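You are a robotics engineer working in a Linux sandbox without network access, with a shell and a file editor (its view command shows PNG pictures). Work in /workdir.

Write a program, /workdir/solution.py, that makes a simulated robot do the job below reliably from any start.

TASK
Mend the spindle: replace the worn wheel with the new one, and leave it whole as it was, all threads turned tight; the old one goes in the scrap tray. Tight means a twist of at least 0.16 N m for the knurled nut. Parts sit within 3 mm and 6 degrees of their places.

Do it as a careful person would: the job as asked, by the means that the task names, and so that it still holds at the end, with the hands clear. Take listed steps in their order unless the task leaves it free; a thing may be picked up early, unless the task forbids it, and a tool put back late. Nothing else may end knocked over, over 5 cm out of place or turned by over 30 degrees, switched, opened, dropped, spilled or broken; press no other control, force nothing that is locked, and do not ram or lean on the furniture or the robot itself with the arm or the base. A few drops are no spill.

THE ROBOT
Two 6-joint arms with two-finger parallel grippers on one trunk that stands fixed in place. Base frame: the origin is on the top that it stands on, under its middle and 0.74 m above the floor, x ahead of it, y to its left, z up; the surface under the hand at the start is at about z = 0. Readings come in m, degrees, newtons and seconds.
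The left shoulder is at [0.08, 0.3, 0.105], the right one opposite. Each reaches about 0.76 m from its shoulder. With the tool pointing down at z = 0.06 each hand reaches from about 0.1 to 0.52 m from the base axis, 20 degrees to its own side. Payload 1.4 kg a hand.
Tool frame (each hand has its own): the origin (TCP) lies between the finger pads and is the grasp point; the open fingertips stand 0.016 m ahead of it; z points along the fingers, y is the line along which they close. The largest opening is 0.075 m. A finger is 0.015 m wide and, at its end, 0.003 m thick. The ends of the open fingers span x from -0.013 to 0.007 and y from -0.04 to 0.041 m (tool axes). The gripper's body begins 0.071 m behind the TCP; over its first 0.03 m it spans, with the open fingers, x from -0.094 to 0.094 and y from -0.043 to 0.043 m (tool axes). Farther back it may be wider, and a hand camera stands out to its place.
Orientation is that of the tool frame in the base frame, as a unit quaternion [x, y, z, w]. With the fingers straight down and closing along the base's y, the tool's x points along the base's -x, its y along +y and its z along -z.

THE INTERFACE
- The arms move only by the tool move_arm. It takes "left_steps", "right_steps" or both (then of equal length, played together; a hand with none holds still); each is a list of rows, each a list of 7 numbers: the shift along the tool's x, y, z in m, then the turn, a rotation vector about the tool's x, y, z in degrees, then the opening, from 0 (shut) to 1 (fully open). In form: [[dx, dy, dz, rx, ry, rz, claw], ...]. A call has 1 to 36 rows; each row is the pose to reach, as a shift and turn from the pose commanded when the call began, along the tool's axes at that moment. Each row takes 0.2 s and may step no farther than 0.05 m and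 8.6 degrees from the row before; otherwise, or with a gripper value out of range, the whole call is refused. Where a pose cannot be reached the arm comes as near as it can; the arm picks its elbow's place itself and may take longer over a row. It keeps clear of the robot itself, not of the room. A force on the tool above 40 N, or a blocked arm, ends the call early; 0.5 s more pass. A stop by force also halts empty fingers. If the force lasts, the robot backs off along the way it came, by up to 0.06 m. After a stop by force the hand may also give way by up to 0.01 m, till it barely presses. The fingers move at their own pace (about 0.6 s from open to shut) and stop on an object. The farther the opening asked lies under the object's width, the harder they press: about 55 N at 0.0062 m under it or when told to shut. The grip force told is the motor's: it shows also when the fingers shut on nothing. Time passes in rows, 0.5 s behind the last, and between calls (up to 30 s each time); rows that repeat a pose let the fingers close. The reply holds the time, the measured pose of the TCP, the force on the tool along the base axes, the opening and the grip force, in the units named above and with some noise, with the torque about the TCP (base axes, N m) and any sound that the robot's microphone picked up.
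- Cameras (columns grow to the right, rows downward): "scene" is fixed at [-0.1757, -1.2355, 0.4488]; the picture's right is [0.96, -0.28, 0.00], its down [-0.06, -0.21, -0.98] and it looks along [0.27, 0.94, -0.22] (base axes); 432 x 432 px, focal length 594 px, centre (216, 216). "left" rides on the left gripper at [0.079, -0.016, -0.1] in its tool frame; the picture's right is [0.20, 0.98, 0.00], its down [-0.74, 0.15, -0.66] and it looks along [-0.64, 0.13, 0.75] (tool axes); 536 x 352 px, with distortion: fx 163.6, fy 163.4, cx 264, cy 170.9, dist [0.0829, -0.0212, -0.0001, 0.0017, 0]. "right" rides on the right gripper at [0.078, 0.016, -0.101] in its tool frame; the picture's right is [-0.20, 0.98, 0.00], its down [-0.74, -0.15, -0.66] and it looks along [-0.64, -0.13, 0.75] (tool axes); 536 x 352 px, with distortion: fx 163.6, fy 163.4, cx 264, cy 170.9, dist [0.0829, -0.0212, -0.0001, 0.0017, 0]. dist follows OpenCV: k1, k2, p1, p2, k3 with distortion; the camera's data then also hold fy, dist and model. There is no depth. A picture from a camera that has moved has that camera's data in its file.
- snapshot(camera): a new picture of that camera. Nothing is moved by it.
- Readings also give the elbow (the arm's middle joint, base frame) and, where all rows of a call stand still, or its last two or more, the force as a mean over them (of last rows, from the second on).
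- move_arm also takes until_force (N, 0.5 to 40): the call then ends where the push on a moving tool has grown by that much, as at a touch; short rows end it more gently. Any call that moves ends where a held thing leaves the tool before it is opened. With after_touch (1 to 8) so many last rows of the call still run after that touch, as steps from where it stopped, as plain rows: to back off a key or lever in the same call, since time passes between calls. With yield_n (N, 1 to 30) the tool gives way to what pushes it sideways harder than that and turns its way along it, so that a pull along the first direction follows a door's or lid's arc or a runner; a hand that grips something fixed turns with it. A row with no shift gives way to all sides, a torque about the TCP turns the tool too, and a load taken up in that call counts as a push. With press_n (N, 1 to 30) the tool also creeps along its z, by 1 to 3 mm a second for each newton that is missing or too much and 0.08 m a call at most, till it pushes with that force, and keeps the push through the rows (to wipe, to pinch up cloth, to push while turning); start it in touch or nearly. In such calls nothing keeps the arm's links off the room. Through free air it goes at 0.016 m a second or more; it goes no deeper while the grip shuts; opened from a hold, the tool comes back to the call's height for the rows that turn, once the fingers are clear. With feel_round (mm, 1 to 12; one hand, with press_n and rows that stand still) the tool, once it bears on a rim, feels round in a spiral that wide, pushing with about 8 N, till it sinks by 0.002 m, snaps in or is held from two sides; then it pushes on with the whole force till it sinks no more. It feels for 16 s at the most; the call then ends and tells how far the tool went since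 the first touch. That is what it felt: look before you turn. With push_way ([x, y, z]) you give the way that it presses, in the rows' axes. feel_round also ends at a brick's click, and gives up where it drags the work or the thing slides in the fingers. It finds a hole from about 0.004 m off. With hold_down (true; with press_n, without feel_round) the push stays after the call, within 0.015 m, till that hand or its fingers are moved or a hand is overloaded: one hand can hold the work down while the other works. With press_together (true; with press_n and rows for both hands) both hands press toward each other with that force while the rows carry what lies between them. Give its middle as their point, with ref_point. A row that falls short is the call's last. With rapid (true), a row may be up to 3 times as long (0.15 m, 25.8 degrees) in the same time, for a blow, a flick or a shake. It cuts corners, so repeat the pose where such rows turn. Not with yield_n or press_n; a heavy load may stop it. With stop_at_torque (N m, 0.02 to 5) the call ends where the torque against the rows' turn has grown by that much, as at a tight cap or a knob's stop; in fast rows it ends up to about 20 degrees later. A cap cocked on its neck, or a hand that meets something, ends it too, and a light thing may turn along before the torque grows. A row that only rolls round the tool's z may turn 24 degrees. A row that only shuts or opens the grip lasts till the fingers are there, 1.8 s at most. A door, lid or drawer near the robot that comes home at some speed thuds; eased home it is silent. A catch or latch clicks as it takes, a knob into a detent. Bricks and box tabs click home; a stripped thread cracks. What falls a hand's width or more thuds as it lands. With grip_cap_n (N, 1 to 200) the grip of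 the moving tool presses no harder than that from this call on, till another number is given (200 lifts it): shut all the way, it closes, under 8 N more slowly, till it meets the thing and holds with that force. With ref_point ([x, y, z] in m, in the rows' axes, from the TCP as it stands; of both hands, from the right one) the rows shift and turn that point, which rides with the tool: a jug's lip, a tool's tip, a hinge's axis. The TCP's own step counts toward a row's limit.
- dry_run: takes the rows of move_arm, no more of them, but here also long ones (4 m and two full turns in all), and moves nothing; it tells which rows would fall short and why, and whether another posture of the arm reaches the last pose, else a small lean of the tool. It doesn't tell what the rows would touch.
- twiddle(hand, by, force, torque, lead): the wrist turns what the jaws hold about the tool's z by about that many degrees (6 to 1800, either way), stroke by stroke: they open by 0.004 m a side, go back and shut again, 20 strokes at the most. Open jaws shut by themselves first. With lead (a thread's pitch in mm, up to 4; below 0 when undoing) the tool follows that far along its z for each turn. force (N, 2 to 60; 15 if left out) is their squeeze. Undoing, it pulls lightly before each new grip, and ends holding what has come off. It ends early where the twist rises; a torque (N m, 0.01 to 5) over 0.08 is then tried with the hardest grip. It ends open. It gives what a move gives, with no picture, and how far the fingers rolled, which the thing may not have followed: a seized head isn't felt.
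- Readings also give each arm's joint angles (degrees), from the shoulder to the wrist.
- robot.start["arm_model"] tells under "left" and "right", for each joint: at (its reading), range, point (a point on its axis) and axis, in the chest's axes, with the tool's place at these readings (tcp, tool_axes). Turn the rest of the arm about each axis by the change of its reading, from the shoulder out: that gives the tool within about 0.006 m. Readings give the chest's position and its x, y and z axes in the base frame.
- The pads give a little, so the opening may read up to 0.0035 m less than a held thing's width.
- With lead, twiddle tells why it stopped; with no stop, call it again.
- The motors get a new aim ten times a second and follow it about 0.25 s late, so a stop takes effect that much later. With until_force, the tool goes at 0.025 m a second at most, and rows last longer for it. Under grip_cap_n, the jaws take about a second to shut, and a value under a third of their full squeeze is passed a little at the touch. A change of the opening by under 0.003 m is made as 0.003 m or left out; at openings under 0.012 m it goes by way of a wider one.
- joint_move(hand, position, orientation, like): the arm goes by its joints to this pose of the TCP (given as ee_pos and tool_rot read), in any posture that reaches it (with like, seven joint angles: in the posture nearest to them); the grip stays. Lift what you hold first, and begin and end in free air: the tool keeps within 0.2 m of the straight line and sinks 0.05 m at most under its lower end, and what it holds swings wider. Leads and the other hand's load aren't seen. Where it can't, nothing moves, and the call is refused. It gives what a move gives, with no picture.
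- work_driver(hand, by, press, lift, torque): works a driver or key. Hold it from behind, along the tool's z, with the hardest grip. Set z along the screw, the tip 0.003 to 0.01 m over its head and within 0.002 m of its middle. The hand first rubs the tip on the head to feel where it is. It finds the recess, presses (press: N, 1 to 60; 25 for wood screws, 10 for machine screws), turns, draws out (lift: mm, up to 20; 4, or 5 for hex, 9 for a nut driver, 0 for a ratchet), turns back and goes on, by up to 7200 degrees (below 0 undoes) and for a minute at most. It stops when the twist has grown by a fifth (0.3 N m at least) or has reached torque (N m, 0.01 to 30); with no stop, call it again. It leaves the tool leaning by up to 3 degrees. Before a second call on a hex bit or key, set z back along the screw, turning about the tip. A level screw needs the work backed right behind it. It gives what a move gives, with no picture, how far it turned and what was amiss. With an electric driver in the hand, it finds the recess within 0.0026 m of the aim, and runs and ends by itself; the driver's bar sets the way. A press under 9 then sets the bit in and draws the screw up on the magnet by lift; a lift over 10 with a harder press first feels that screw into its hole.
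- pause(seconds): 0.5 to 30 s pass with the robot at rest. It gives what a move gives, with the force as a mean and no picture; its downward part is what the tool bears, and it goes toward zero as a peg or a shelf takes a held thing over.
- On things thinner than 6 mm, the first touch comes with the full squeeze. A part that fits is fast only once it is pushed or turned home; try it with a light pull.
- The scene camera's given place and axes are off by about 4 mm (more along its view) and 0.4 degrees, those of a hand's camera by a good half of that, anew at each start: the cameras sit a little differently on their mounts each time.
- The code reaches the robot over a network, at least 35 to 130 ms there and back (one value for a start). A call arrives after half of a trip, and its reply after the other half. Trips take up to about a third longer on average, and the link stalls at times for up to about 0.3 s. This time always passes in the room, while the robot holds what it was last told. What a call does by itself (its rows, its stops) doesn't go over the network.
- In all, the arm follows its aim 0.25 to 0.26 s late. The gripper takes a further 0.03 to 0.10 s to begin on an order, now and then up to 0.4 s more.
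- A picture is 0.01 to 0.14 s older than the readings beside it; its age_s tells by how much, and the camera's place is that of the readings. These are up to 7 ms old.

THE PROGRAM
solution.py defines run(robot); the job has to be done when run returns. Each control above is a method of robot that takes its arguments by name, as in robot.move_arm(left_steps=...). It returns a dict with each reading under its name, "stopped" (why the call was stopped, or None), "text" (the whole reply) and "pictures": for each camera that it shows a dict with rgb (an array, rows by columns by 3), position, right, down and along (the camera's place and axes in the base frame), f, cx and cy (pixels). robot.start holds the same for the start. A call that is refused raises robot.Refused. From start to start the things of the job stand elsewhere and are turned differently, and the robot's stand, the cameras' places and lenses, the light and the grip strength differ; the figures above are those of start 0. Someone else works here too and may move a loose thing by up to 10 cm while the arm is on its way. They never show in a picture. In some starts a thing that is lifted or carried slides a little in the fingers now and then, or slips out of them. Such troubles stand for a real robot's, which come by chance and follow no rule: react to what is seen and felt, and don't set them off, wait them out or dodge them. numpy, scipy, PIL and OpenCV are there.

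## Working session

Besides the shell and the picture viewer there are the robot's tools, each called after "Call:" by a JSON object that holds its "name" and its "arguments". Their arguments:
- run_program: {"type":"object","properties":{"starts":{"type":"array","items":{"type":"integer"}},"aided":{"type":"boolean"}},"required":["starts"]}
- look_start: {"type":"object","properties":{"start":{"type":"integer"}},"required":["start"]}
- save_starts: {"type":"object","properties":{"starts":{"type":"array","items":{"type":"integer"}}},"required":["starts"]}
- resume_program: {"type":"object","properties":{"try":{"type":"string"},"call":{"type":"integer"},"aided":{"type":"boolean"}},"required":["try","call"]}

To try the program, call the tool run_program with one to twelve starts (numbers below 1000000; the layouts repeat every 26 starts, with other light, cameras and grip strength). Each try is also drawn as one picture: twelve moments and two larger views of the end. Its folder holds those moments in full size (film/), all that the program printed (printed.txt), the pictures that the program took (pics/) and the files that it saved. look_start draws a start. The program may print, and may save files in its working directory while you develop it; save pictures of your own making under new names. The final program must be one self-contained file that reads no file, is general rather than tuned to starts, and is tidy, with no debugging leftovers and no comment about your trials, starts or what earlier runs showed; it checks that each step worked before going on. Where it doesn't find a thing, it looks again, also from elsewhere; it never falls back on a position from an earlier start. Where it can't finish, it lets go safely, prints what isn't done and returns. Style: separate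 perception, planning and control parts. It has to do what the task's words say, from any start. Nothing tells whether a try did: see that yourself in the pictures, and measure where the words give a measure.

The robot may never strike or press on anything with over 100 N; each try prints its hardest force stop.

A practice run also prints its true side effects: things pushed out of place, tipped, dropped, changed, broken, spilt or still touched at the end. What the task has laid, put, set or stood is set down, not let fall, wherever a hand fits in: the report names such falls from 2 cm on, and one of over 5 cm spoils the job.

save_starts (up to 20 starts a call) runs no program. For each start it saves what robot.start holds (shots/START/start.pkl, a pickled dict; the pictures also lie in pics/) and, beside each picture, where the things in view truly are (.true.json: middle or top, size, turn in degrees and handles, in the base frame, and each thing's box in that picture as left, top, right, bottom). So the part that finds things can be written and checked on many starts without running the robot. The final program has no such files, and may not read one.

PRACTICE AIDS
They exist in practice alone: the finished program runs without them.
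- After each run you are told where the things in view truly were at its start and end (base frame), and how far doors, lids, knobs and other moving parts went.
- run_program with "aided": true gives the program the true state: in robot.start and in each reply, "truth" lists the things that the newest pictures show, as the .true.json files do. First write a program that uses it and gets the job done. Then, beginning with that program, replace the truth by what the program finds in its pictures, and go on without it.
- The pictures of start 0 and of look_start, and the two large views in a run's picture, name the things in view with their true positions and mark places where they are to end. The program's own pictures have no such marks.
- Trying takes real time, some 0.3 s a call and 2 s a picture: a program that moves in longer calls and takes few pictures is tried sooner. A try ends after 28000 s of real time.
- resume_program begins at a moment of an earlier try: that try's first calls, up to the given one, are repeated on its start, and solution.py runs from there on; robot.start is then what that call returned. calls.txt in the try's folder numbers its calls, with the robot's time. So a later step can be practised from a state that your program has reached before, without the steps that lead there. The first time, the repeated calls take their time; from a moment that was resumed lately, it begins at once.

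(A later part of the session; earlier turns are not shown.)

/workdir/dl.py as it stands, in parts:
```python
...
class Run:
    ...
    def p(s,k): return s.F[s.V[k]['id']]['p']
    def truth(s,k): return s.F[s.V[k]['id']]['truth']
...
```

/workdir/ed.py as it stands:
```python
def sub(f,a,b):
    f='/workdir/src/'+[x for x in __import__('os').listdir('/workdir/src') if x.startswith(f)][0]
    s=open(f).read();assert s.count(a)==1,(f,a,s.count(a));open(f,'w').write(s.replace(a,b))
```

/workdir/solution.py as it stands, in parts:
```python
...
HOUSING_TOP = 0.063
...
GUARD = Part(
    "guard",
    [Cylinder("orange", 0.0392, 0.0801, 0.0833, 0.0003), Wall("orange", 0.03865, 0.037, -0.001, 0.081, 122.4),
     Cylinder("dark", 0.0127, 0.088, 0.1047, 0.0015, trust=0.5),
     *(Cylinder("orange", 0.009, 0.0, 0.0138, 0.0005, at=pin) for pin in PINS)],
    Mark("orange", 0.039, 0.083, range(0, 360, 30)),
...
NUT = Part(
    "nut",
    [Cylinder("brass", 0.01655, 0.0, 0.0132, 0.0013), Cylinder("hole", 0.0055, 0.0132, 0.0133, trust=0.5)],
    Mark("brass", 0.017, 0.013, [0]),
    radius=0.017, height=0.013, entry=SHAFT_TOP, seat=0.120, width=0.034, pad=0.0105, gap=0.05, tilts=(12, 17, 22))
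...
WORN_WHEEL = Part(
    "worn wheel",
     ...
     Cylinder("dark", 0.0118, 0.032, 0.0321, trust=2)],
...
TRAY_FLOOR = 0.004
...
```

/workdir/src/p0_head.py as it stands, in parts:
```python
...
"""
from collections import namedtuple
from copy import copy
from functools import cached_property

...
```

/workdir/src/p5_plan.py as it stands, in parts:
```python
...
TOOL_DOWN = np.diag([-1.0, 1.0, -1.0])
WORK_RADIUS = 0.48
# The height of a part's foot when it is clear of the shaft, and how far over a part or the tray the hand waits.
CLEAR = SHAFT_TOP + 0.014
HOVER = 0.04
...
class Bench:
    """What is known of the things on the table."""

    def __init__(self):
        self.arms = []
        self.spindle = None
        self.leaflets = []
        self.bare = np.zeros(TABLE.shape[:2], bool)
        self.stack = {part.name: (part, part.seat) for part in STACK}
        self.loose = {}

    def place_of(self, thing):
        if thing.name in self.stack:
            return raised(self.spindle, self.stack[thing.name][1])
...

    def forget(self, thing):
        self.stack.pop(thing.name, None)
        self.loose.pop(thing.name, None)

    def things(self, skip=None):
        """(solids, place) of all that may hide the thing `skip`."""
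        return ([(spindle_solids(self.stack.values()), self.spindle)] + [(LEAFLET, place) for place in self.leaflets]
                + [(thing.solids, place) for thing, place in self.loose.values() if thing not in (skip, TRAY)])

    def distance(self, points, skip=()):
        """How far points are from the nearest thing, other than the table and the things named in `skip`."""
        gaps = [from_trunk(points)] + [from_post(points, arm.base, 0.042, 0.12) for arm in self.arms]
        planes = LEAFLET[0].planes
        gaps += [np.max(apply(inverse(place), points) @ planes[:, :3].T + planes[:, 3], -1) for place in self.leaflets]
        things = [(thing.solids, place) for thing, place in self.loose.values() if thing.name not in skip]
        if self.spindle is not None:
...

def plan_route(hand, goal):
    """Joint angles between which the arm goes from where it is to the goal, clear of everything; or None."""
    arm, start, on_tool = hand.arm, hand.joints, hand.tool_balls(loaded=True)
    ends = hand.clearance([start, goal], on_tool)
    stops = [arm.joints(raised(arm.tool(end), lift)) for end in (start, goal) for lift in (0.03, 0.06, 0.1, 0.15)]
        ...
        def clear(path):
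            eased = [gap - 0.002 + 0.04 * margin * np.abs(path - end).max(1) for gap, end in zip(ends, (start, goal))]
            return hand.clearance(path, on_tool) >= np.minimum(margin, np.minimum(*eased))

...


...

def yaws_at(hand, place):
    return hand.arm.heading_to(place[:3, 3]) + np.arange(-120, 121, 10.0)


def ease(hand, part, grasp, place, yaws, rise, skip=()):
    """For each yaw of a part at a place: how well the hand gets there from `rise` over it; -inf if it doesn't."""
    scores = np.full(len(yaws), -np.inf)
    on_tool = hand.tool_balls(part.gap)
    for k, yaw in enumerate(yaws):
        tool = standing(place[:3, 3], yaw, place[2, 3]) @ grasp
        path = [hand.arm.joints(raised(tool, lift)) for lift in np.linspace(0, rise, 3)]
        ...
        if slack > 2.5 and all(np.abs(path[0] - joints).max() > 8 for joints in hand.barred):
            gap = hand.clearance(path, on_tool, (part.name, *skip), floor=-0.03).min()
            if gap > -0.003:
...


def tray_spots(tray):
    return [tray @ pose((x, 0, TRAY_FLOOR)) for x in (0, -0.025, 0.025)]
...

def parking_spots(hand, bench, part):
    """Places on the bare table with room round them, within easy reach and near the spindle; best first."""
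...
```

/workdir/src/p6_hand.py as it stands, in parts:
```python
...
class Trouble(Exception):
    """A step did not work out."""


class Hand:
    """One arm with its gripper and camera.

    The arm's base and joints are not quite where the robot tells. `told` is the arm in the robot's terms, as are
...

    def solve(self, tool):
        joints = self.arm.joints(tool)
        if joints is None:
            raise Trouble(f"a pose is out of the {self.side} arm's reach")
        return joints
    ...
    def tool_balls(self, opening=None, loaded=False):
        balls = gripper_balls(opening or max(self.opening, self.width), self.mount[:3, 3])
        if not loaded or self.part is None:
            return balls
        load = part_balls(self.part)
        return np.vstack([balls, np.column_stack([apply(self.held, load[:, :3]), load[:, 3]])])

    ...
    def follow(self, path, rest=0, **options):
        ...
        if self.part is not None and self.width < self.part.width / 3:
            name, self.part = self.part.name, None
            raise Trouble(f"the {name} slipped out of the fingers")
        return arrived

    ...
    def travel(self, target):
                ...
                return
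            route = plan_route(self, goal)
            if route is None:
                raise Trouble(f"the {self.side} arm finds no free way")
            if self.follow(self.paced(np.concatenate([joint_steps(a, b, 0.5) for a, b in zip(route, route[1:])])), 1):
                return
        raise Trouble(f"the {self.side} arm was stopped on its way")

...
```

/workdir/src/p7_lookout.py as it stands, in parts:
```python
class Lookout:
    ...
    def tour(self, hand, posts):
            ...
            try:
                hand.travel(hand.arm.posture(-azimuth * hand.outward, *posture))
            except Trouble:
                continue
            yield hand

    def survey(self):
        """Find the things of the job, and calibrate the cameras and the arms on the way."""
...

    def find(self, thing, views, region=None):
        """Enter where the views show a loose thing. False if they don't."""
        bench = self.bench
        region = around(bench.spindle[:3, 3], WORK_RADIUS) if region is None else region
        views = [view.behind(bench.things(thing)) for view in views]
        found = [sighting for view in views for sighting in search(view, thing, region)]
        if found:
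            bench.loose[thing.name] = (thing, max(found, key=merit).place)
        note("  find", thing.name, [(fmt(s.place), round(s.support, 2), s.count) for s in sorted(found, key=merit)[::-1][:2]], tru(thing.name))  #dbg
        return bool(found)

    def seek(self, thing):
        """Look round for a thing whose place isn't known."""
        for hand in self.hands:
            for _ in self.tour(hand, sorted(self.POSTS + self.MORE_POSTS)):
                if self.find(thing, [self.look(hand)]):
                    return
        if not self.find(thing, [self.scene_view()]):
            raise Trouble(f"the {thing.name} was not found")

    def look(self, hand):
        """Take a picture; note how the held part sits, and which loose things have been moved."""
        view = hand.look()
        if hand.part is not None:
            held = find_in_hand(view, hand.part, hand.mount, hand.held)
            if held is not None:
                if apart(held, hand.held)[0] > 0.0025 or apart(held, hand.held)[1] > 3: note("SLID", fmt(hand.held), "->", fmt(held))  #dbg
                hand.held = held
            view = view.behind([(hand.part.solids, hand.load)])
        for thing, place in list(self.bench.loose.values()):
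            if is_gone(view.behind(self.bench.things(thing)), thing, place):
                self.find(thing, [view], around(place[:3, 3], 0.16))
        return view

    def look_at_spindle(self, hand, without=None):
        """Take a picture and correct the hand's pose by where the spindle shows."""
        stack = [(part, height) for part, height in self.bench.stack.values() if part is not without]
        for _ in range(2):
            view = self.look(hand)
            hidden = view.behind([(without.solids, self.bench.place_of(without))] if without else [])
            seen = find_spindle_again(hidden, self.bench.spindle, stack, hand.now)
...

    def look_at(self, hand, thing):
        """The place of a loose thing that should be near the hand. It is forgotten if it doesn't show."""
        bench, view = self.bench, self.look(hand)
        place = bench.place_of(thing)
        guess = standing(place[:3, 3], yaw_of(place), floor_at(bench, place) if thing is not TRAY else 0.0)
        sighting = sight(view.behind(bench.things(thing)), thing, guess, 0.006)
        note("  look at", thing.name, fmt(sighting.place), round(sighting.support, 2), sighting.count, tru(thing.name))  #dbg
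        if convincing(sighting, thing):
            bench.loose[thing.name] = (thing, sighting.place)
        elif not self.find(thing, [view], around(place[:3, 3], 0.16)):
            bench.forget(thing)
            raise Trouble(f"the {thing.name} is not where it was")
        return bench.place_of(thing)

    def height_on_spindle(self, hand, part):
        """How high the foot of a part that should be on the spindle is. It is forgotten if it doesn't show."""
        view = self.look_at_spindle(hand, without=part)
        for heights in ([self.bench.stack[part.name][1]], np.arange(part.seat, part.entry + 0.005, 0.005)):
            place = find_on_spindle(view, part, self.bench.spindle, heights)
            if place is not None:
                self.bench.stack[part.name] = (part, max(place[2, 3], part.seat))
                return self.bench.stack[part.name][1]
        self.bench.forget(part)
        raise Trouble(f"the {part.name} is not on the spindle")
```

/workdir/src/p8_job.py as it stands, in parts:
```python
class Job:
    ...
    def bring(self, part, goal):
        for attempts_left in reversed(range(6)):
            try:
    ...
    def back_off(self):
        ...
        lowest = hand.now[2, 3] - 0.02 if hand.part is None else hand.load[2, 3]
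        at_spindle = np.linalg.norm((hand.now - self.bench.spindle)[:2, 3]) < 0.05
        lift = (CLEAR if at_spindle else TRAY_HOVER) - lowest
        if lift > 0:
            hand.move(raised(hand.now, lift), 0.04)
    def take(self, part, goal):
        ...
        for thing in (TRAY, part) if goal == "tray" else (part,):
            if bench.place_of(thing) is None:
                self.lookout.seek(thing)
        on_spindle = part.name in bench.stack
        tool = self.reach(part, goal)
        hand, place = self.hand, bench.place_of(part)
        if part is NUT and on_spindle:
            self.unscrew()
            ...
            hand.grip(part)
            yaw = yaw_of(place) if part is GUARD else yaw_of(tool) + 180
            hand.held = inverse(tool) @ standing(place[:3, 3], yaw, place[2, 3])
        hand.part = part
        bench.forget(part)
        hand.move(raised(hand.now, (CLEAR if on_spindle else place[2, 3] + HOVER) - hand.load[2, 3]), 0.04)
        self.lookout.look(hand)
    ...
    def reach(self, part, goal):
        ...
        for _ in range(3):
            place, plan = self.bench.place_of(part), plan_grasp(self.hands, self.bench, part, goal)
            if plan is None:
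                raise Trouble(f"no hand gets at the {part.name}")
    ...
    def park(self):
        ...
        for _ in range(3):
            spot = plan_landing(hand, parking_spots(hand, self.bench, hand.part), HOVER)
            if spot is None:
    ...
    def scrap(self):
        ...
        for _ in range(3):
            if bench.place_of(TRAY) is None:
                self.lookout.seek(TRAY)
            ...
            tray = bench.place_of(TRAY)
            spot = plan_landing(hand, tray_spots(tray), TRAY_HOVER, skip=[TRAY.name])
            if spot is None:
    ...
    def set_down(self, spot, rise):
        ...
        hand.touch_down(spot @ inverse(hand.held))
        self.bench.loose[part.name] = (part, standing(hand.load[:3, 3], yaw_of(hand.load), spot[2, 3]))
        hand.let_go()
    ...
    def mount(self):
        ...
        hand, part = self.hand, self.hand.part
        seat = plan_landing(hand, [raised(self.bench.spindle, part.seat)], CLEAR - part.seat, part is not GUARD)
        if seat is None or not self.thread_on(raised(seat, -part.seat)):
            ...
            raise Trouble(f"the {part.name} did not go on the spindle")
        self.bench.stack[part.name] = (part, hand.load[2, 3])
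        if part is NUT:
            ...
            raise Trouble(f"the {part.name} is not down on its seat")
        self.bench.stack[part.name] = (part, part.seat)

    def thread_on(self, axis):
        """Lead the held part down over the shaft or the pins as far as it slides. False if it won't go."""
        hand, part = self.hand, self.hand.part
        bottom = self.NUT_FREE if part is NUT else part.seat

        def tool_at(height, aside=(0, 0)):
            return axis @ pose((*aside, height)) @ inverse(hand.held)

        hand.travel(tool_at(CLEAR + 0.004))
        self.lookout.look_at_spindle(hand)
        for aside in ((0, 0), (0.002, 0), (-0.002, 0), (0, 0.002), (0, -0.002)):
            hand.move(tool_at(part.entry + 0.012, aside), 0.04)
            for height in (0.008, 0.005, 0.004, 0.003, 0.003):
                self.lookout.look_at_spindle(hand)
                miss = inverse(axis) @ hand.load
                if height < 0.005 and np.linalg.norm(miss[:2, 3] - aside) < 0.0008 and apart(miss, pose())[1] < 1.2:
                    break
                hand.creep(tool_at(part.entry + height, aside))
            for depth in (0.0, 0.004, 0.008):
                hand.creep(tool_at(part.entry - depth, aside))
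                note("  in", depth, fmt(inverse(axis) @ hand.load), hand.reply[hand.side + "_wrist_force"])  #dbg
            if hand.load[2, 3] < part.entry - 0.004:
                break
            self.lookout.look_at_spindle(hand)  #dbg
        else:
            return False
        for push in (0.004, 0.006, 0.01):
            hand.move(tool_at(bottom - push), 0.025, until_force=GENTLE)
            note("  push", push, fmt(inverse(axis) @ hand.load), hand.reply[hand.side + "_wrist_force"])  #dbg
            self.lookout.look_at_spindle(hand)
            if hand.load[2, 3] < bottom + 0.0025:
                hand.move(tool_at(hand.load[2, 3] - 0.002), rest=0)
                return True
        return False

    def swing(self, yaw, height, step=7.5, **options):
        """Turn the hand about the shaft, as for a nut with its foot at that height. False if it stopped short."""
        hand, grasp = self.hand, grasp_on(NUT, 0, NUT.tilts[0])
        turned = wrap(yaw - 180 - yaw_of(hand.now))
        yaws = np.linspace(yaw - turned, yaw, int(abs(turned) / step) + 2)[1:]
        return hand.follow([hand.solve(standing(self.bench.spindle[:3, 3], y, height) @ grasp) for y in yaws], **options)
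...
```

View /workdir/v/a.png

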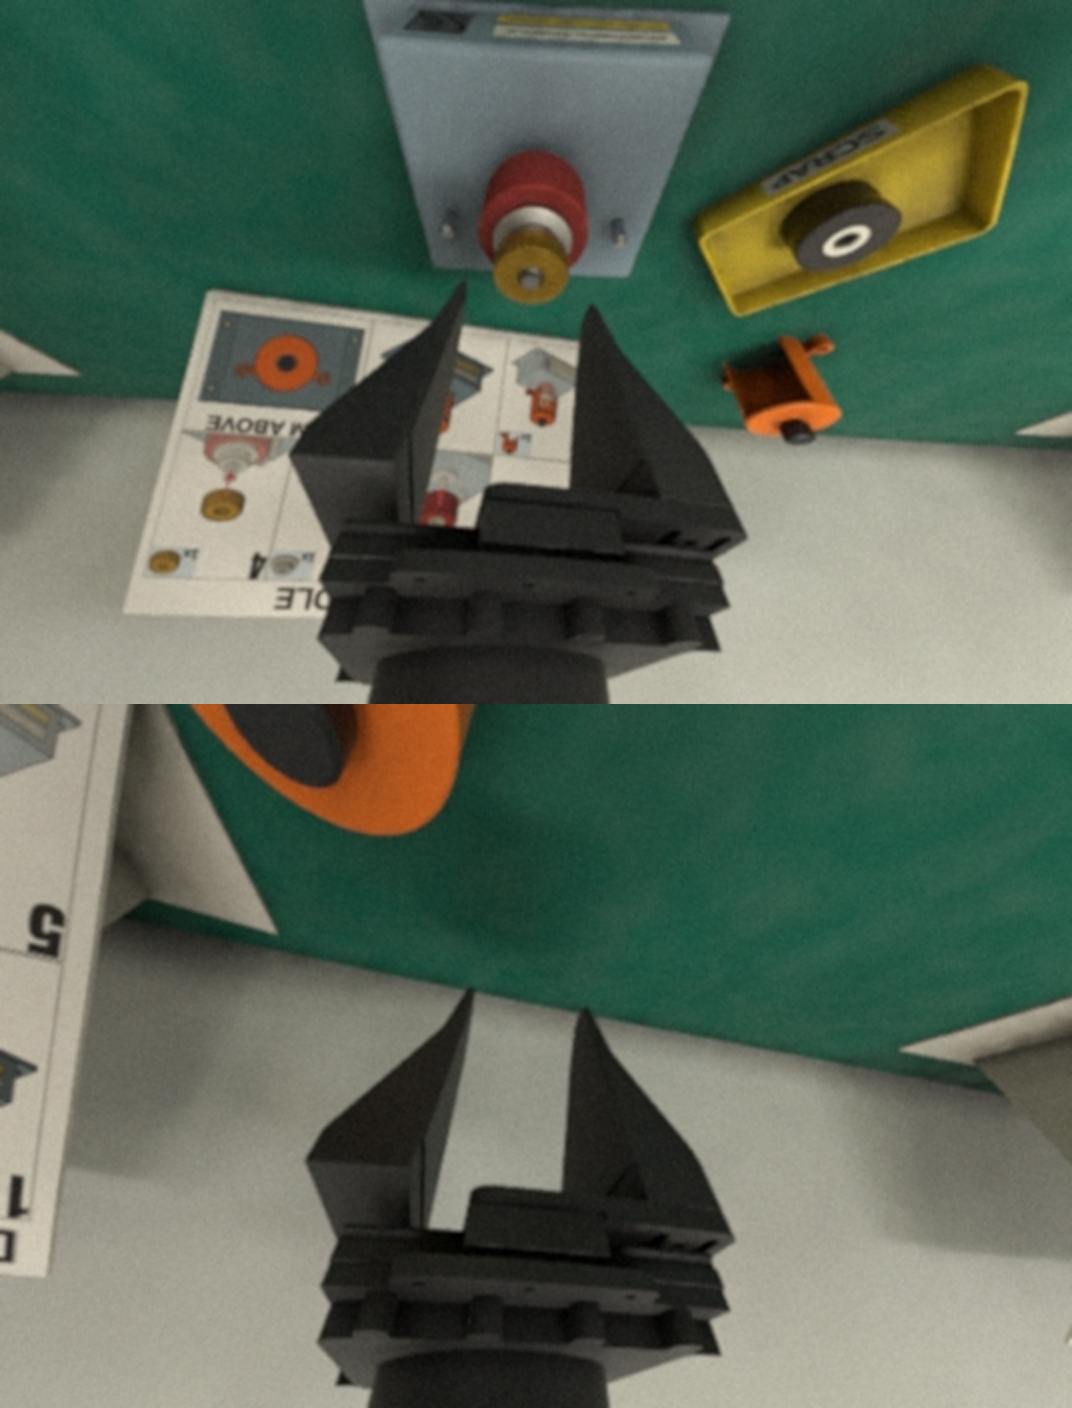

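```bash
cd /workdir && cp -r src src_011 && python3 - <<'E'
from ed import sub
import re
sub('p0','from collections import namedtuple\n','from collections import namedtuple\nfrom contextlib import suppress\n')
# ---- planning
sub('p5','''        self.loose = {}

''','''        self.loose = {}
        self.lost = {}

''')
sub('p5','''    """What is known of the things on the table."""
''','''    """What is known of the things on the table.

    By name, `stack` holds the parts on the spindle with their heights, `loose` the other things with their places,
    and `lost` the points near which things have to be looked for again.
    """
''')
sub('p5','''    def forget(self, thing):
        self.stack.pop(thing.name, None)
        self.loose.pop(thing.name, None)
''','''    def forget(self, thing):
        for entries in (self.stack, self.loose, self.lost):
            entries.pop(thing.name, None)

    def enter(self, thing, place):
        self.forget(thing)
        self.loose[thing.name] = (thing, place)

    def enter_on_spindle(self, part, height):
        self.forget(part)
        self.stack[part.name] = (part, height)

    def from_shaft(self, place):
        return np.linalg.norm((place - self.spindle)[:2, 3])
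''')
sub('p5','''def plan_route(hand, goal):
    """Joint angles between which the arm goes from where it is to the goal, clear of everything; or None."""
    arm, start, on_tool = hand.arm, hand.joints, hand.tool_balls(loaded=True)
''','''def plan_route(hand, start, goal):
    """Joint angles between which the arm goes from the start to the goal, clear of everything; or None."""
    arm, on_tool = hand.arm, hand.tool_balls(loaded=True)
''')
s=open('src/p5_plan.py').read()
a=s.index('def yaws_at(');b=s.index('def ease(')
s=s[:a]+s[b:]
a=s.index('def tray_spots(');b=s.index('def parking_spots(')
s=s[:a]+'''def rise_over(bench, place):
    """How far over a place a part has to be lifted before it travels."""
    if bench.from_shaft(place) < 0.005:
        return CLEAR - place[2, 3]
    return TRAY_HOVER if lies_in_tray(bench, place) else HOVER


def landings(hand, goal):
    """The places at the goal where the hand can put the part that it holds, as (score, place); best first."""
    bench, part, found = hand.bench, hand.part, []
    if goal == "spindle":
        places = [raised(bench.spindle, part.seat)]
    elif goal == "tray":
        places = [bench.place_of(TRAY) @ pose((x, 0, TRAY_FLOOR)) for x in (0, -0.025, 0.025)]
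    else:
        places = parking_spots(hand, bench, part)
    for rank, place in enumerate(places):
        yaws = np.array([yaw_of(place)]) if part is GUARD and goal == "spindle" else YAWS
        scores = ease(hand, part, inverse(hand.held), place, yaws, rise_over(bench, place))
        if part is GUARD:
            # Best it faces the arm as it does on the spindle.
            swing = hand.arm.heading_to(place[:3, 3]) - hand.arm.heading_to(bench.spindle[:3, 3])
            scores -= np.abs(wrap(yaws - yaw_of(bench.spindle) - swing)) / 100
        if np.isfinite(scores.max()):
            found.append((scores.max() - 0.1 * rank, standing(place[:3, 3], yaws[scores.argmax()], place[2, 3])))
    return sorted(found, key=lambda landing: -landing[0])


def plan_landing(hand, start, goal):
    """The best place at the goal to which the held part can be carried from the joint angles `start`, or None."""
    for _, place in landings(hand, goal):
        over = hand.solve(raised(place, rise_over(hand.bench, place)) @ inverse(hand.held))
        if plan_route(hand, start, over) is not None:
            return place
    return None


def plan_grasp(hands, bench, part, goal):
    """The hand and the tool's pose with which a part is best taken in order to bring it to the goal, or None."""
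    place, plans = bench.place_of(part), []
    rise = rise_over(bench, place)
    for hand in hands:
        for rank, tilt in enumerate(part.tilts):
            grasp = grasp_on(part, 0, tilt)
            scores = ease(hand, part, grasp, place, YAWS, max(rise, HOVER))
            if part is GUARD and goal == "spindle":
                scores += ease(hand, part, grasp, raised(bench.spindle, part.seat),
                               YAWS + yaw_of(bench.spindle) - yaw_of(place), CLEAR - part.seat)
            tool = standing(place[:3, 3], YAWS[scores.argmax()], place[2, 3]) @ grasp
            score = scores.max() - 0.1 * rank - hand.arm.distance_to(bench.spindle[:3, 3])
            if goal != "table" and np.isfinite(score):
                score += max((there for there, _ in landings(hand.holding(part, tool, place), goal)), default=-np.inf)
            if np.isfinite(score):
                plans.append((score, hand, tool))
    for _, hand, tool in sorted(plans, key=lambda plan: -plan[0]):
        lifted = hand.solve(raised(tool, rise))
        if (plan_route(hand, hand.joints, lifted) is not None
                and plan_landing(hand.holding(part, tool, place), lifted, goal) is not None):
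            return hand, tool
    return None


'''+s[b:]
s=s.replace('''def ease(hand, part, grasp, place, yaws, rise, skip=()):''','''def ease(hand, part, grasp, place, yaws, rise):''')
s=s.replace('''    scores = np.full(len(yaws), -np.inf)
    on_tool = hand.tool_balls(part.gap)
''','''    scores = np.full(len(yaws), -np.inf)
    on_tool = hand.tool_balls(part.gap)
    skip = (part.name, TRAY.name) if lies_in_tray(hand.bench, place) else (part.name,)
''').replace('(part.name, *skip), floor','skip, floor')
s=s.replace('WORK_RADIUS = 0.48\n','WORK_RADIUS = 0.48\nYAWS = np.arange(-180, 180, 10.0)\n')
open('src/p5_plan.py','w').write(s)
# ---- hand
sub('p6','''    """A step did not work out."""
''','''    """A step did not work out."""


class NoWay(Trouble):
    """The arm does not get where it should go."""
''')
sub('p6','raise Trouble(f"a pose is out','raise NoWay(f"a pose is out')
sub('p6','raise Trouble(f"the {self.side} arm finds no','raise NoWay(f"the {self.side} arm finds no')
sub('p6','raise Trouble(f"the {self.side} arm was','raise NoWay(f"the {self.side} arm was')
sub('p6','plan_route(self, goal)','plan_route(self, self.joints, goal)')
sub('p6','''            name, self.part = self.part.name, None
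''','''            name, self.part = self.part.name, None
            self.bench.lost[name] = self.load[:3, 3]
''')
sub('p6','''    def solve(self, tool):''','''    def holding(self, part, tool, place):
        """This hand as it would be after taking a part from its place with the tool in that pose."""
        twin = copy(self)
        yaw = yaw_of(place) if part is GUARD else yaw_of(tool) + 180
        twin.part, twin.held = part, inverse(tool) @ standing(place[:3, 3], yaw, place[2, 3])
        return twin

    def solve(self, tool):''')
sub('p6','''        balls = gripper_balls(opening or max(self.opening, self.width), self.mount[:3, 3])
        if not loaded or self.part is None:
            return balls
        load = part_balls(self.part)
''','''        if not loaded or self.part is None:
            return gripper_balls(opening or max(self.opening, self.width), self.mount[:3, 3])
        balls, load = self.tool_balls(self.part.width), part_balls(self.part)
''')
# ---- lookout
s=open('src/p7_lookout.py').read()
a=s.index('    def find(self');b=s.index('    def look(self')
s=s[:a]+'''    def find(self, thing, views, region=None):
        """Enter where the views show a loose thing. False if they don't."""
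        bench = self.bench
        region = around(bench.spindle[:3, 3], WORK_RADIUS) if region is None else region
        floors = ((0.0, region), (HOUSING_TOP, region & around(bench.spindle[:3, 3], 0.09)))
        views = [view.behind(bench.things(thing)) for view in views]
        found = [sighting for view in views for floor, cells in floors for sighting in search(view, thing, cells, floor)
                 if abs(sighting.place[2, 3] - floor_at(bench, sighting.place)) < 0.015]
        if found:
            bench.enter(thing, max(found, key=merit).place)
        note("  find", thing.name, [(fmt(s.place), round(s.support, 2), s.count) for s in sorted(found, key=merit)[::-1][:2]], tru(thing.name))  #dbg
        return bool(found)

    def seek(self, thing):
        """Look for a thing: on the spindle if a hand is there, near where it was lost, and then all round."""
        bench = self.bench
        point = bench.lost.get(thing.name, bench.spindle[:3, 3])
        hands = sorted(self.hands, key=lambda hand: hand.arm.distance_to(point))
        for hand in hands:
            if thing is not TRAY and bench.from_shaft(hand.now) < 0.05:
                with suppress(Trouble):
                    self.height_on_spindle(hand, thing)
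                    return
        rounds = [(hand, self.posts_near(hand, point)) for hand in hands if hand.arm.distance_to(point) < 0.5]
        for hand, posts in rounds + [(hand, sorted(self.POSTS + self.MORE_POSTS)) for hand in hands]:
            for _ in self.tour(hand, posts):
                if self.find(thing, [self.look(hand)], around(point, 0.25) | around(bench.spindle[:3, 3], WORK_RADIUS)):
                    return
        if not self.find(thing, [self.scene_view()]):
            raise Trouble(f"the {thing.name} was not found")

    @staticmethod
    def posts_near(hand, point):
        azimuth = -hand.outward * hand.arm.heading_to(point)
        reaches = np.clip(hand.arm.distance_to(point) - np.array([0.05, 0.12, 0.12]), 0.16, 0.35)
        return [(azimuth + aside, reach, 0.195, np.interp(reach, (0.16, 0.35), (13, 27)))
                for aside, reach in zip((0, -20, 20), reaches)]

    def miss(self, thing, view):
        """A loose thing is not where it was. One that isn't round needs a look of its own, even if it shows."""
        bench = self.bench
        if not self.find(thing, [view], around(bench.place_of(thing)[:3, 3], 0.16)) or len(thing.mark.yaws) > 1:
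            bench.lost[thing.name] = bench.place_of(thing)[:3, 3]

'''+s[b:]
s=s.replace('''                self.find(thing, [view], around(place[:3, 3], 0.16))
        return view''','''                self.miss(thing, view)
        return view''')
a=s.index('    def look_at(self')
s=s[:a]+'''    def look_at(self, hand, thing):
        """The place of a loose thing that should be near the hand."""
        bench, place = self.bench, self.bench.place_of(thing)
        view = self.look(hand)
        guess = standing(place[:3, 3], yaw_of(place), floor_at(bench, place) if thing is not TRAY else 0.0)
        sighting = sight(view.behind(bench.things(thing)), thing, guess, 0.006)
        note("  look at", thing.name, fmt(sighting.place), round(sighting.support, 2), sighting.count, tru(thing.name))  #dbg
        if convincing(sighting, thing):
            bench.enter(thing, sighting.place)
        else:
            self.miss(thing, view)
        if thing.name in bench.lost:
            raise Trouble(f"the {thing.name} is not where it was")
        return bench.place_of(thing)

    def height_on_spindle(self, hand, part):
        """How high the foot of a part that should be on the spindle is."""
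        bench = self.bench
        if part.name not in bench.stack:
            bench.enter_on_spindle(part, part.seat)
        with suppress(Trouble):
            view = self.look_at_spindle(hand, without=part)
            for heights in ([bench.stack[part.name][1]], np.arange(part.seat, part.entry + 0.005, 0.005)):
                place = find_on_spindle(view, part, bench.spindle, heights)
                if place is not None:
                    bench.enter_on_spindle(part, max(place[2, 3], part.seat))
                    return bench.stack[part.name][1]
        bench.forget(part)
        bench.lost[part.name] = bench.spindle[:3, 3]
        raise Trouble(f"the {part.name} is not on the spindle")


'''
s=s.replace('''            try:
                hand.travel(hand.arm.posture(-azimuth * hand.outward, *posture))
            except Trouble:
                continue
            yield hand
''','''            joints = hand.arm.posture(-azimuth * hand.outward, *posture)
            if hand.slack(joints) > -4:
                with suppress(NoWay):
                    hand.travel(joints)
                    yield hand
''')
open('src/p7_lookout.py','w').write(s)
# ---- job
sub('p8','reversed(range(6))','reversed(range(8))')
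sub('p8','''        at_spindle = np.linalg.norm((hand.now - self.bench.spindle)[:2, 3]) < 0.05
        lift = (CLEAR if at_spindle else TRAY_HOVER) - lowest
        if lift > 0:''','''        lift = (CLEAR if self.bench.from_shaft(hand.now) < 0.05 else TRAY_HOVER) - lowest
        if lift > 0.006:''')
sub('p8','''            if bench.place_of(thing) is None:
''','''            if thing.name in bench.lost:
''')
sub('p8','''            yaw = yaw_of(place) if part is GUARD else yaw_of(tool) + 180
            hand.held = inverse(tool) @ standing(place[:3, 3], yaw, place[2, 3])
''','''            hand.held = hand.holding(part, tool, place).held
''')
sub('p8','''(CLEAR if on_spindle else place[2, 3] + HOVER) - hand.load[2, 3]), 0.04)''','''place[2, 3] + rise_over(bench, place) - hand.load[2, 3]), 0.04)''')
sub('p8','''        on_spindle = part.name in bench.stack
        tool''','''        tool''')
sub('p8','if part is NUT and on_spindle:','if part is NUT and part.name in bench.stack:')
sub('p8','''            place, plan = self.bench.place_of(part), plan_grasp(self.hands, self.bench, part, goal)
''','''            # A part that no grasp gets to its goal is first put down in a better place.
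            place = self.bench.place_of(part)
            plan = plan_grasp(self.hands, self.bench, part, goal) or plan_grasp(self.hands, self.bench, part, "table")
''')
sub('p8','plan_landing(hand, parking_spots(hand, self.bench, hand.part), HOVER)','plan_landing(hand, hand.joints, "table")')
sub('p8','if bench.place_of(TRAY) is None:','if TRAY.name in bench.lost:')
sub('p8','plan_landing(hand, tray_spots(tray), TRAY_HOVER, skip=[TRAY.name])','plan_landing(hand, hand.joints, "tray")')
sub('p8','self.bench.loose[part.name] = (part, standing(hand.load[:3, 3], yaw_of(hand.load), spot[2, 3]))','self.bench.enter(part, standing(hand.load[:3, 3], yaw_of(hand.load), spot[2, 3]))')
sub('p8','plan_landing(hand, [raised(self.bench.spindle, part.seat)], CLEAR - part.seat, part is not GUARD)','plan_landing(hand, hand.joints, "spindle")')
sub('p8','self.bench.stack[part.name] = (part, hand.load[2, 3])','self.bench.enter_on_spindle(part, hand.load[2, 3])')
sub('p8','self.bench.stack[part.name] = (part, part.seat)','self.bench.enter_on_spindle(part, part.seat)')
s=open('src/p8_job.py').read()
a=s.index('    def thread_on(');b=s.index('    def swing(')
s=s[:a]+'''    def thread_on(self, axis):
        """Lead the held part down over the shaft or the pins as far as it slides. False if it won't go."""
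        def tool_at(height, aside=(0, 0), yaw=0.0):
            return axis @ standing(aside, yaw, height) @ inverse(self.hand.held)

        self.hand.travel(tool_at(CLEAR + 0.004))
        self.lookout.look_at_spindle(self.hand)
        for _ in range(3):
            self.line_up(tool_at)
            if self.slide_down(tool_at):
                return True
        return False

    def line_up(self, tool_at):
        """Bring the held part, by sight, to just over where it enters."""
        hand, entry = self.hand, self.hand.part.entry
        hand.move(tool_at(entry + 0.012), 0.04)
        for height in (0.008, 0.005, 0.004, 0.003, 0.003):
            self.lookout.look_at_spindle(hand)
            distance, angle = apart(tool_at(hand.load[2, 3]) @ hand.held, hand.load)
            if height < 0.005 and distance < 0.0008 and angle < 1.2:
                return
            hand.creep(tool_at(entry + height))

    def slide_down(self, tool_at):
        """Lower the held part in short steps, and wiggle it where it sticks. False if it doesn't get down."""
        hand, part = self.hand, self.hand.part
        bottom = self.NUT_FREE if part is NUT else part.seat
        wiggles = [0.006, 0.0045, 0.003]
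        for depth in (0.0, 0.004):
            hand.creep(tool_at(part.entry - depth))
        for _ in range(25):
            aim = max(hand.load[2, 3] - 0.009, bottom - 0.005)
            hand.move(tool_at(aim), 0.025)
            note("  in", round(aim, 4), fmt(inverse(self.bench.spindle) @ hand.load), hand.reply[hand.side + "_wrist_force"])  #dbg
            if aim > bottom - 0.002 and hand.load[2, 3] < aim + 0.005:
                continue
            self.lookout.look_at_spindle(hand)
            if hand.load[2, 3] < bottom + 0.0025:
                hand.move(tool_at(hand.load[2, 3] - 0.002), rest=0)
                return True
            if not wiggles:
                break
            size, height = wiggles.pop(), hand.load[2, 3] - 0.0045
            note("WIGGLE", size)  #dbg
            hand.follow([hand.solve(tool_at(height, size * radial(angle), 700 * size * np.sin(np.radians(1.5 * angle))))
                         for angle in range(0, 721, 45)])
        return False

'''+s[b:]
open('src/p8_job.py','w').write(s)
E
cat > sim.py <<'E'
"""planner-only rehearsal of the whole Job: sim.py SEED STARTS..."""
from t9 import *
import traceback
def checkpoint(j): pass
class R2(FR):
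    class Refused(Exception): pass
    def move_arm(s,**k):
        r=FR.move_arm(s,**k)
        for h in s.job.hands:
            if h.side+'_steps' in k:
                if h.opening==0: r[h.side+'_width']=s.w
                if h.part: s.top=max(s.top,h.load[2,3]);s.carry+=len(k[h.side+'_steps'])
        return r
class L2(Lookout):
    def survey(s):
        b=s.bench;T=s.T;g=s.g;sh=pose([*(g.normal(size=2)*[.008,.004]+[.004,0]),0])
        tp=lambda n,d=90:sh@standing(T[n]['centre'],T[n]['yaw']+d)
        b.spindle=tp('wheel guard');b.leaflets=[tp('leaflet')@pose([-.0965+g.normal()*.005,0,0])];b.loose={'tray':(TRAY,tp('scrap tray',0)),'new wheel':(NEW_WHEEL,tp('new wheel'))}
        b.bare=(b.distance(TABLE+.002*EZ)>.012)&(TABLE[...,0]>.1)&(TABLE[...,0]<.56)&(abs(TABLE[...,1]-b.spindle[1,3])<.48)
        loc=apply(inverse(b.leaflets[0]),TABLE);b.bare&=~((loc[...,0]>0)&(abs(loc[...,1])<.24))
        for h in s.hands:
            h.arm.base=h.arm.base+sh[:3,3]+g.normal(size=3)*[.007,.007,.002];h.offset=h.usual_offset=g.normal(size=6)*[.7,.7,1,1.7,1.5,1.5]
            h.move(pose(h.now[:3,3]*[1,1,0]+[-.02,0,.22],tool_axes(h.joints[0],25)))
        for h in s.hands: h.rest()
        s.true={}
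    def look(s,h): pass
    def look_at_spindle(s,h,without=None): pass
    def height_on_spindle(s,h,p): return p.seat
    def look_at(s,h,t):
        b=s.bench;p=b.place_of(t)
        if h.now[2,3]>p[2,3]+getattr(t,'pad',0)+.03 and s.g.random()<s.pm and t.name not in s.true and t is not WORN_WHEEL:
            for _ in range(30):
                q=standing(p[:3,3]+radial(s.g.uniform(0,360))*s.g.uniform(.04,.1),yaw_of(p)+s.g.uniform(-20,20))
                if b.distance(q[:3,3]+.01*EZ,[t.name])>getattr(t,'radius',.08)+.015:
                    b.enter(t,q);s.true[t.name]=1;s.o.append(f'mv({t.name[:2]} {q[0,3]:.2f},{q[1,3]:.2f})');break
        return b.place_of(t)
def one(s,seed,pm):
    r=R2(start(s));r.top=r.carry=0;j=r.job=Job(r);l=j.lookout=L2(r,j.hands,j.bench);l.T=truth(s);l.g=np.random.default_rng([s,seed]);l.pm=pm;o=l.o=[];t0=time.time()
    def grip(h,part,force=200): r.w=part.width;h.set_opening(0.);o.append(part.name[:2]+h.side[0].upper()+f"{h.clearance([h.joints],h.tool_balls(part.gap),[part.name],-.03)[0]*1e3:.0f}")
    Hand.grip=grip;Hand.touch_down=lambda h,t:h.move(t)
    def uns(): lo,hi,_=j.stroke_ends();o.append(f'n{hi-lo:.0f}');j.swing(hi,.13);grip(j.hand,NUT)
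    def scr(): lo,hi,_=j.stroke_ends();o.append(f'n{hi-lo:.0f}');j.hand.let_go();j.swing(hi,.12)
    j.unscrew,j.screw_down=uns,scr
    j.line_up=lambda f:None;j.slide_down=lambda f:j.hand.move(f(j.hand.part.seat))
    globals_=Job.mend.__globals__;globals_['print']=lambda x:o.append('<'+x[14:]+'>');globals_['checkpoint']=lambda j:None
    try: j.mend();j.withdraw();res='ok'
    except Trouble as e: res='FAIL '+str(e)
    except Exception: res=traceback.format_exc()
    o=[x for i,x in enumerate(o) if not i or x!=o[i-1]]
    builtins.print(s,res,' '.join(o),f'top{r.top:.2f} c{r.carry} {time.time()-t0:.0f}s',flush=True);return j
if __name__=='__main__':
    for s in sys.argv[3:]: one(int(s),int(sys.argv[1]),float(sys.argv[2]))
E
export OMP_NUM_THREADS=1; (timeout 560 python3 sim.py 0 0 $(seq 0 12) > o1 2>&1 &) ; timeout 560 python3 sim.py 0 0 $(seq 13 25) > o2 2>&1; sleep 10; cat o1 o2
```

```text
0 Traceback (most recent call last):
  File "/workdir/sim.py", line 46, in one
    try: j.mend();j.withdraw();res='ok'
         ~~~~~~^^
  File "<string>", line 22, in mend
  File "<string>", line 31, in bring
  File "<string>", line 109, in park
  File "<string>", line 108, in covered_table
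AttributeError: 'NoneType' object has no attribute 'sees'
 guR20 top0.15 c31 2s
1 Traceback (most recent call last):
  File "/workdir/sim.py", line 46, in one
    try: j.mend();j.withdraw();res='ok'
         ~~~~~~^^
  File "<string>", line 22, in mend
  File "<string>", line 31, in bring
  File "<string>", line 109, in park
  File "<string>", line 108, in covered_table
AttributeError: 'NoneType' object has no attribute 'sees'
 guR20 top0.15 c31 3s
2 Traceback (most recent call last):
  File "/workdir/sim.py", line 46, in one
    try: j.mend();j.withdraw();res='ok'
         ~~~~~~^^
  File "<string>", line 22, in mend
  File "<string>", line 31, in bring
  File "<string>", line 109, in park
  File "<string>", line 108, in covered_table
AttributeError: 'NoneType' object has no attribute 'sees'
 guR20 top0.15 c27 1s
3 Traceback (most recent call last):
  File "/workdir/sim.py", line 46, in one
    try: j.mend();j.withdraw();res='ok'
         ~~~~~~^^
  File "<string>", line 22, in mend
  File "<string>", line 31, in bring
  File "<string>", line 109, in park
  File "<string>", line 108, in covered_table
AttributeError: 'NoneType' object has no attribute 'sees'
 guR20 top0.15 c29 1s
4 Traceback (most recent call last):
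  File "/workdir/sim.py", line 46, in one
    try: j.mend();j.withdraw();res='ok'
         ~~~~~~^^
  File "<string>", line 22, in mend
  File "<string>", line 31, in bring
  File "<string>", line 109, in park
  File "<string>", line 108, in covered_table
AttributeError: 'NoneType' object has no attribute 'sees'
 guR20 top0.15 c28 1s
5 Traceback (most recent call last):
  File "/workdir/sim.py", line 46, in one
    try: j.mend();j.withdraw();res='ok'
         ~~~~~~^^
  File "<string>", line 22, in mend
  File "<string>", line 31, in bring
  File "<string>", line 109, in park
  File "<string>", line 108, in covered_table
AttributeError: 'NoneType' object has no attribute 'sees'
 guR20 top0.15 c29 2s
6 Traceback (most recent call last):
  File "/workdir/sim.py", line 46, in one
    try: j.mend();j.withdraw();res='ok'
         ~~~~~~^^
  File "<string>", line 22, in mend
  File "<string>", line 31, in bring
  File "<string>", line 109, in park
  File "<string>", line 108, in covered_table
AttributeError: 'NoneType' object has no attribute 'sees'
 guL20 top0.15 c30 1s
7 Traceback (most recent call last):
  File "/workdir/sim.py", line 46, in one
    try: j.mend();j.withdraw();res='ok'
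         ~~~~~~^^
  File "<string>", line 22, in mend
  File "<string>", line 31, in bring
  File "<string>", line 109, in park
  File "<string>", line 108, in covered_table
AttributeError: 'NoneType' object has no attribute 'sees'
 guR20 top0.15 c29 1s
8 Traceback (most recent call last):
  File "/workdir/sim.py", line 46, in one
    try: j.mend();j.withdraw();res='ok'
         ~~~~~~^^
  File "<string>", line 22, in mend
  File "<string>", line 31, in bring
  File "<string>", line 109, in park
  File "<string>", line 108, in covered_table
AttributeError: 'NoneType' object has no attribute 'sees'
 guR20 top0.15 c30 2s
9 Traceback (most recent call last):
  File "/workdir/sim.py", line 46, in one
    try: j.mend();j.withdraw();res='ok'
         ~~~~~~^^
  File "<string>", line 22, in mend
  File "<string>", line 31, in bring
  File "<string>", line 109, in park
  File "<string>", line 108, in covered_table
AttributeError: 'NoneType' object has no attribute 'sees'
 guR20 top0.15 c30 2s
10 Traceback (most recent call last):
  File "/workdir/sim.py", line 46, in one
    try: j.mend();j.withdraw();res='ok'
         ~~~~~~^^
  File "<string>", line 22, in mend
  File "<string>", line 31, in bring
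  File "<string>", line 109, in park
  File "<string>", line 108, in covered_table
AttributeError: 'NoneType' object has no attribute 'sees'
 guL20 top0.15 c33 3s
11 Traceback (most recent call last):
  File "/workdir/sim.py", line 46, in one
    try: j.mend();j.withdraw();res='ok'
         ~~~~~~^^
  File "<string>", line 22, in mend
  File "<string>", line 31, in bring
  File "<string>", line 109, in park
  File "<string>", line 108, in covered_table
AttributeError: 'NoneType' object has no attribute 'sees'
 guR20 top0.15 c30 1s
12 Traceback (most recent call last):
  File "/workdir/sim.py", line 46, in one
    try: j.mend();j.withdraw();res='ok'
         ~~~~~~^^
  File "<string>", line 22, in mend
  File "<string>", line 31, in bring
  File "<string>", line 109, in park
  File "<string>", line 108, in covered_table
AttributeError: 'NoneType' object has no attribute 'sees'
 guR20 top0.15 c29 1s
13 Traceback (most recent call last):
  File "/workdir/sim.py", line 46, in one
    try: j.mend();j.withdraw();res='ok'
         ~~~~~~^^
  File "<string>", line 22, in mend
  File "<string>", line 31, in bring
  File "<string>", line 109, in park
  File "<string>", line 108, in covered_table
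AttributeError: 'NoneType' object has no attribute 'sees'
 guR20 top0.15 c29 2s
14 Traceback (most recent call last):
  File "/workdir/sim.py", line 46, in one
    try: j.mend();j.withdraw();res='ok'
         ~~~~~~^^
  File "<string>", line 22, in mend
  File "<string>", line 31, in bring
  File "<string>", line 109, in park
  File "<string>", line 108, in covered_table
AttributeError: 'NoneType' object has no attribute 'sees'
 guR20 top0.15 c31 2s
15 Traceback (most recent call last):
  File "/workdir/sim.py", line 46, in one
    try: j.mend();j.withdraw();res='ok'
         ~~~~~~^^
  File "<string>", line 22, in mend
  File "<string>", line 31, in bring
  File "<string>", line 109, in park
  File "<string>", line 108, in covered_table
AttributeError: 'NoneType' object has no attribute 'sees'
 guR20 top0.15 c29 2s
16 FAIL there is no free spot for the guard guR20 <there is no free spot for the guard.> top0.06 c12 241s
17 Traceback (most recent call last):
  File "/workdir/sim.py", line 46, in one
    try: j.mend();j.withdraw();res='ok'
         ~~~~~~^^
  File "<string>", line 22, in mend
  File "<string>", line 31, in bring
  File "<string>", line 109, in park
  File "<string>", line 108, in covered_table
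AttributeError: 'NoneType' object has no attribute 'sees'
 guR20 top0.15 c29 1s
18 Traceback (most recent call last):
  File "/workdir/sim.py", line 46, in one
    try: j.mend();j.withdraw();res='ok'
         ~~~~~~^^
  File "<string>", line 22, in mend
  File "<string>", line 31, in bring
  File "<string>", line 109, in park
  File "<string>", line 108, in covered_table
AttributeError: 'NoneType' object has no attribute 'sees'
 guL20 top0.15 c32 3s
19 Traceback (most recent call last):
  File "/workdir/sim.py", line 46, in one
    try: j.mend();j.withdraw();res='ok'
         ~~~~~~^^
  File "<string>", line 22, in mend
  File "<string>", line 31, in bring
  File "<string>", line 109, in park
  File "<string>", line 108, in covered_table
AttributeError: 'NoneType' object has no attribute 'sees'
 guR20 top0.15 c27 1s
20 Traceback (most recent call last):
  File "/workdir/sim.py", line 46, in one
    try: j.mend();j.withdraw();res='ok'
         ~~~~~~^^
  File "<string>", line 22, in mend
  File "<string>", line 31, in bring
  File "<string>", line 109, in park
  File "<string>", line 108, in covered_table
AttributeError: 'NoneType' object has no attribute 'sees'
 guL20 top0.15 c33 2s
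21 Traceback (most recent call last):
  File "/workdir/sim.py", line 46, in one
    try: j.mend();j.withdraw();res='ok'
         ~~~~~~^^
  File "<string>", line 22, in mend
  File "<string>", line 31, in bring
  File "<string>", line 109, in park
  File "<string>", line 108, in covered_table
AttributeError: 'NoneType' object has no attribute 'sees'
 guR20 top0.15 c30 1s
22 Traceback (most recent call last):
  File "/workdir/sim.py", line 46, in one
    try: j.mend();j.withdraw();res='ok'
         ~~~~~~^^
  File "<string>", line 22, in mend
  File "<string>", line 31, in bring
  File "<string>", line 109, in park
  File "<string>", line 108, in covered_table
AttributeError: 'NoneType' object has no attribute 'sees'
 guR20 top0.15 c32 2s
23 Traceback (most recent call last):
  File "/workdir/sim.py", line 46, in one
    try: j.mend();j.withdraw();res='ok'
         ~~~~~~^^
  File "<string>", line 22, in mend
  File "<string>", line 31, in bring
  File "<string>", line 109, in park
  File "<string>", line 108, in covered_table
AttributeError: 'NoneType' object has no attribute 'sees'
 guR20 top0.15 c29 2s
24 Traceback (most recent call last):
  File "/workdir/sim.py", line 46, in one
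    try: j.mend();j.withdraw();res='ok'
         ~~~~~~^^
  File "<string>", line 22, in mend
  File "<string>", line 31, in bring
  File "<string>", line 109, in park
  File "<string>", line 108, in covered_table
AttributeError: 'NoneType' object has no attribute 'sees'
 guR20 top0.15 c25 1s
25 Traceback (most recent call last):
  File "/workdir/sim.py", line 46, in one
    try: j.mend();j.withdraw();res='ok'
         ~~~~~~^^
  File "<string>", line 22, in mend
  File "<string>", line 31, in bring
  File "<string>", line 109, in park
  File "<string>", line 108, in covered_table
AttributeError: 'NoneType' object has no attribute 'sees'
 guL20 top0.15 c31 1s
```

```bash
cd /workdir && python3 - <<'E'
from ed import sub
sub('p5','''    def enter(self, thing, place):''','''    def without(self, thing):
        twin = copy(self)
        twin.stack, twin.loose, twin.lost = dict(self.stack), dict(self.loose), dict(self.lost)
        twin.forget(thing)
        return twin

    def enter(self, thing, place):''')
sub('p6','''        twin = copy(self)
''','''        twin = copy(self)
        twin.bench = self.bench.without(part)
''')
sub('p5','''            eased = [gap - 0.002 + 0.04 * margin * np.abs(path - end).max(1) for gap, end in zip(ends, (start, goal))]''',
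'''            eased = [gap - 0.002 + max(0.04 * margin, -0.1 * gap) * np.abs(path - end).max(1)
                     for gap, end in zip(ends, (start, goal))]''')
s=open('sim.py').read()
s=s.replace("globals_['checkpoint']=lambda j:None","globals_['checkpoint']=lambda j:None;globals_['covered_table']=lambda v,r:r&False").replace("res=traceback.format_exc()","res=' '.join(traceback.format_exc().split())[-200:]")
open('sim.py','w').write(s)
E
cat > simall.sh <<'E'
export OMP_NUM_THREADS=1; timeout 560 python3 sim.py $1 $2 $(seq 0 14) > o1 2>&1 & timeout 560 python3 sim.py $1 $2 $(seq 15 25) > o2 2>&1; wait; cat o1 o2 | cut -c1-330
E
bash simall.sh 0 0
```

```text
0 ok guR20 n120 nuR17 flR6 woR17 neR24 flR36 nuR25 n120 guR112 top0.15 c241 11s
1 ok guR20 n120 nuR17 flR6 woR18 neR22 flR36 nuR20 n120 guR111 top0.15 c258 14s
2 ok guR20 n120 nuR17 flR6 woR18 neR20 flR36 nuR27 n120 guR78 top0.15 c239 15s
3 ok guR20 n120 nuR17 flR6 woR18 neR24 flR36 nuR26 n120 guR72 top0.15 c232 13s
4 ok guR20 n120 nuR17 flR6 woR18 neR22 flR29 nuR32 n120 guR69 top0.15 c260 17s
5 ok guR20 n120 nuR17 flR6 woR18 neR36 flR26 nuR29 n120 guR73 top0.15 c244 13s
6 ok guL20 n120 nuL17 flL6 woL18 neR22 flL36 nuL32 n120 guL112 top0.15 c234 11s
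7 ok guR20 n120 nuR17 flR6 woR18 neR39 flR33 nuR32 n120 guR81 top0.15 c268 15s
8 ok guR20 n120 nuR17 flR6 woL18 neR39 flR36 nuR22 n120 guR88 top0.15 c265 17s
9 ok guR20 n120 nuR17 flR6 woR18 neR39 flR24 nuR20 n120 guR91 top0.15 c241 10s
10 ok guL20 n120 nuL17 flL6 woL18 neL19 flL19 nuL32 n120 guL64 top0.15 c241 13s
11 ok guR20 n120 nuR17 flR6 woR18 neR7 flR25 nuR32 n120 guR35 top0.15 c234 11s
12 ok guR20 n120 nuR17 flR6 woR17 neR39 flR28 nuR32 n120 guR85 top0.15 c244 10s
13 ok guR20 n120 nuR17 flR6 woR17 neR37 flR36 nuR29 n120 guR92 top0.15 c228 10s
14 ok guR20 n120 nuR17 flR6 woR18 neR22 flR36 nuR32 n120 guR79 top0.15 c271 10s
15 ok guR20 n120 nuR17 flR6 woR17 neR18 flR36 nuR32 n120 guR85 top0.15 c262 13s
16 ok guL20 n120 nuR17 flR6 woL18 neL5 flR23 nuR32 n120 guL97 top0.15 c258 71s
17 ok guR20 n120 nuR17 flR6 woL18 neR21 flR23 nuR24 n120 guR84 top0.15 c244 14s
18 ok guL20 n120 nuL17 flL6 woL18 neL21 flL36 nuL32 n120 guL109 top0.15 c251 15s
19 ok guR20 n120 nuR17 flR6 woR18 neL15 flR30 nuR32 n120 guR80 top0.15 c262 14s
20 ok guL20 n120 nuR17 flR6 woR18 neR18 flR36 nuR32 n120 guL66 top0.15 c235 12s
21 ok guR20 n120 nuR17 flR6 woR18 neR20 flR36 nuR32 n120 guR72 top0.15 c250 17s
22 ok guR20 n120 nuR17 flR6 woR18 neR21 flR27 nuR32 n120 guR99 top0.15 c260 12s
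23 ok guR20 n120 nuR17 flR6 woR18 neR39 flR36 nuR32 n120 guR71 top0.15 c256 11s
24 ok guR20 n120 nuR17 flR6 woR17 neR39 flR36 nuR32 n120 guR56 top0.15 c257 10s
25 ok guL20 n120 nuL17 flL6 woL18 neR10 flL25 nuL26 n120 guL49 top0.15 c251 12s
```

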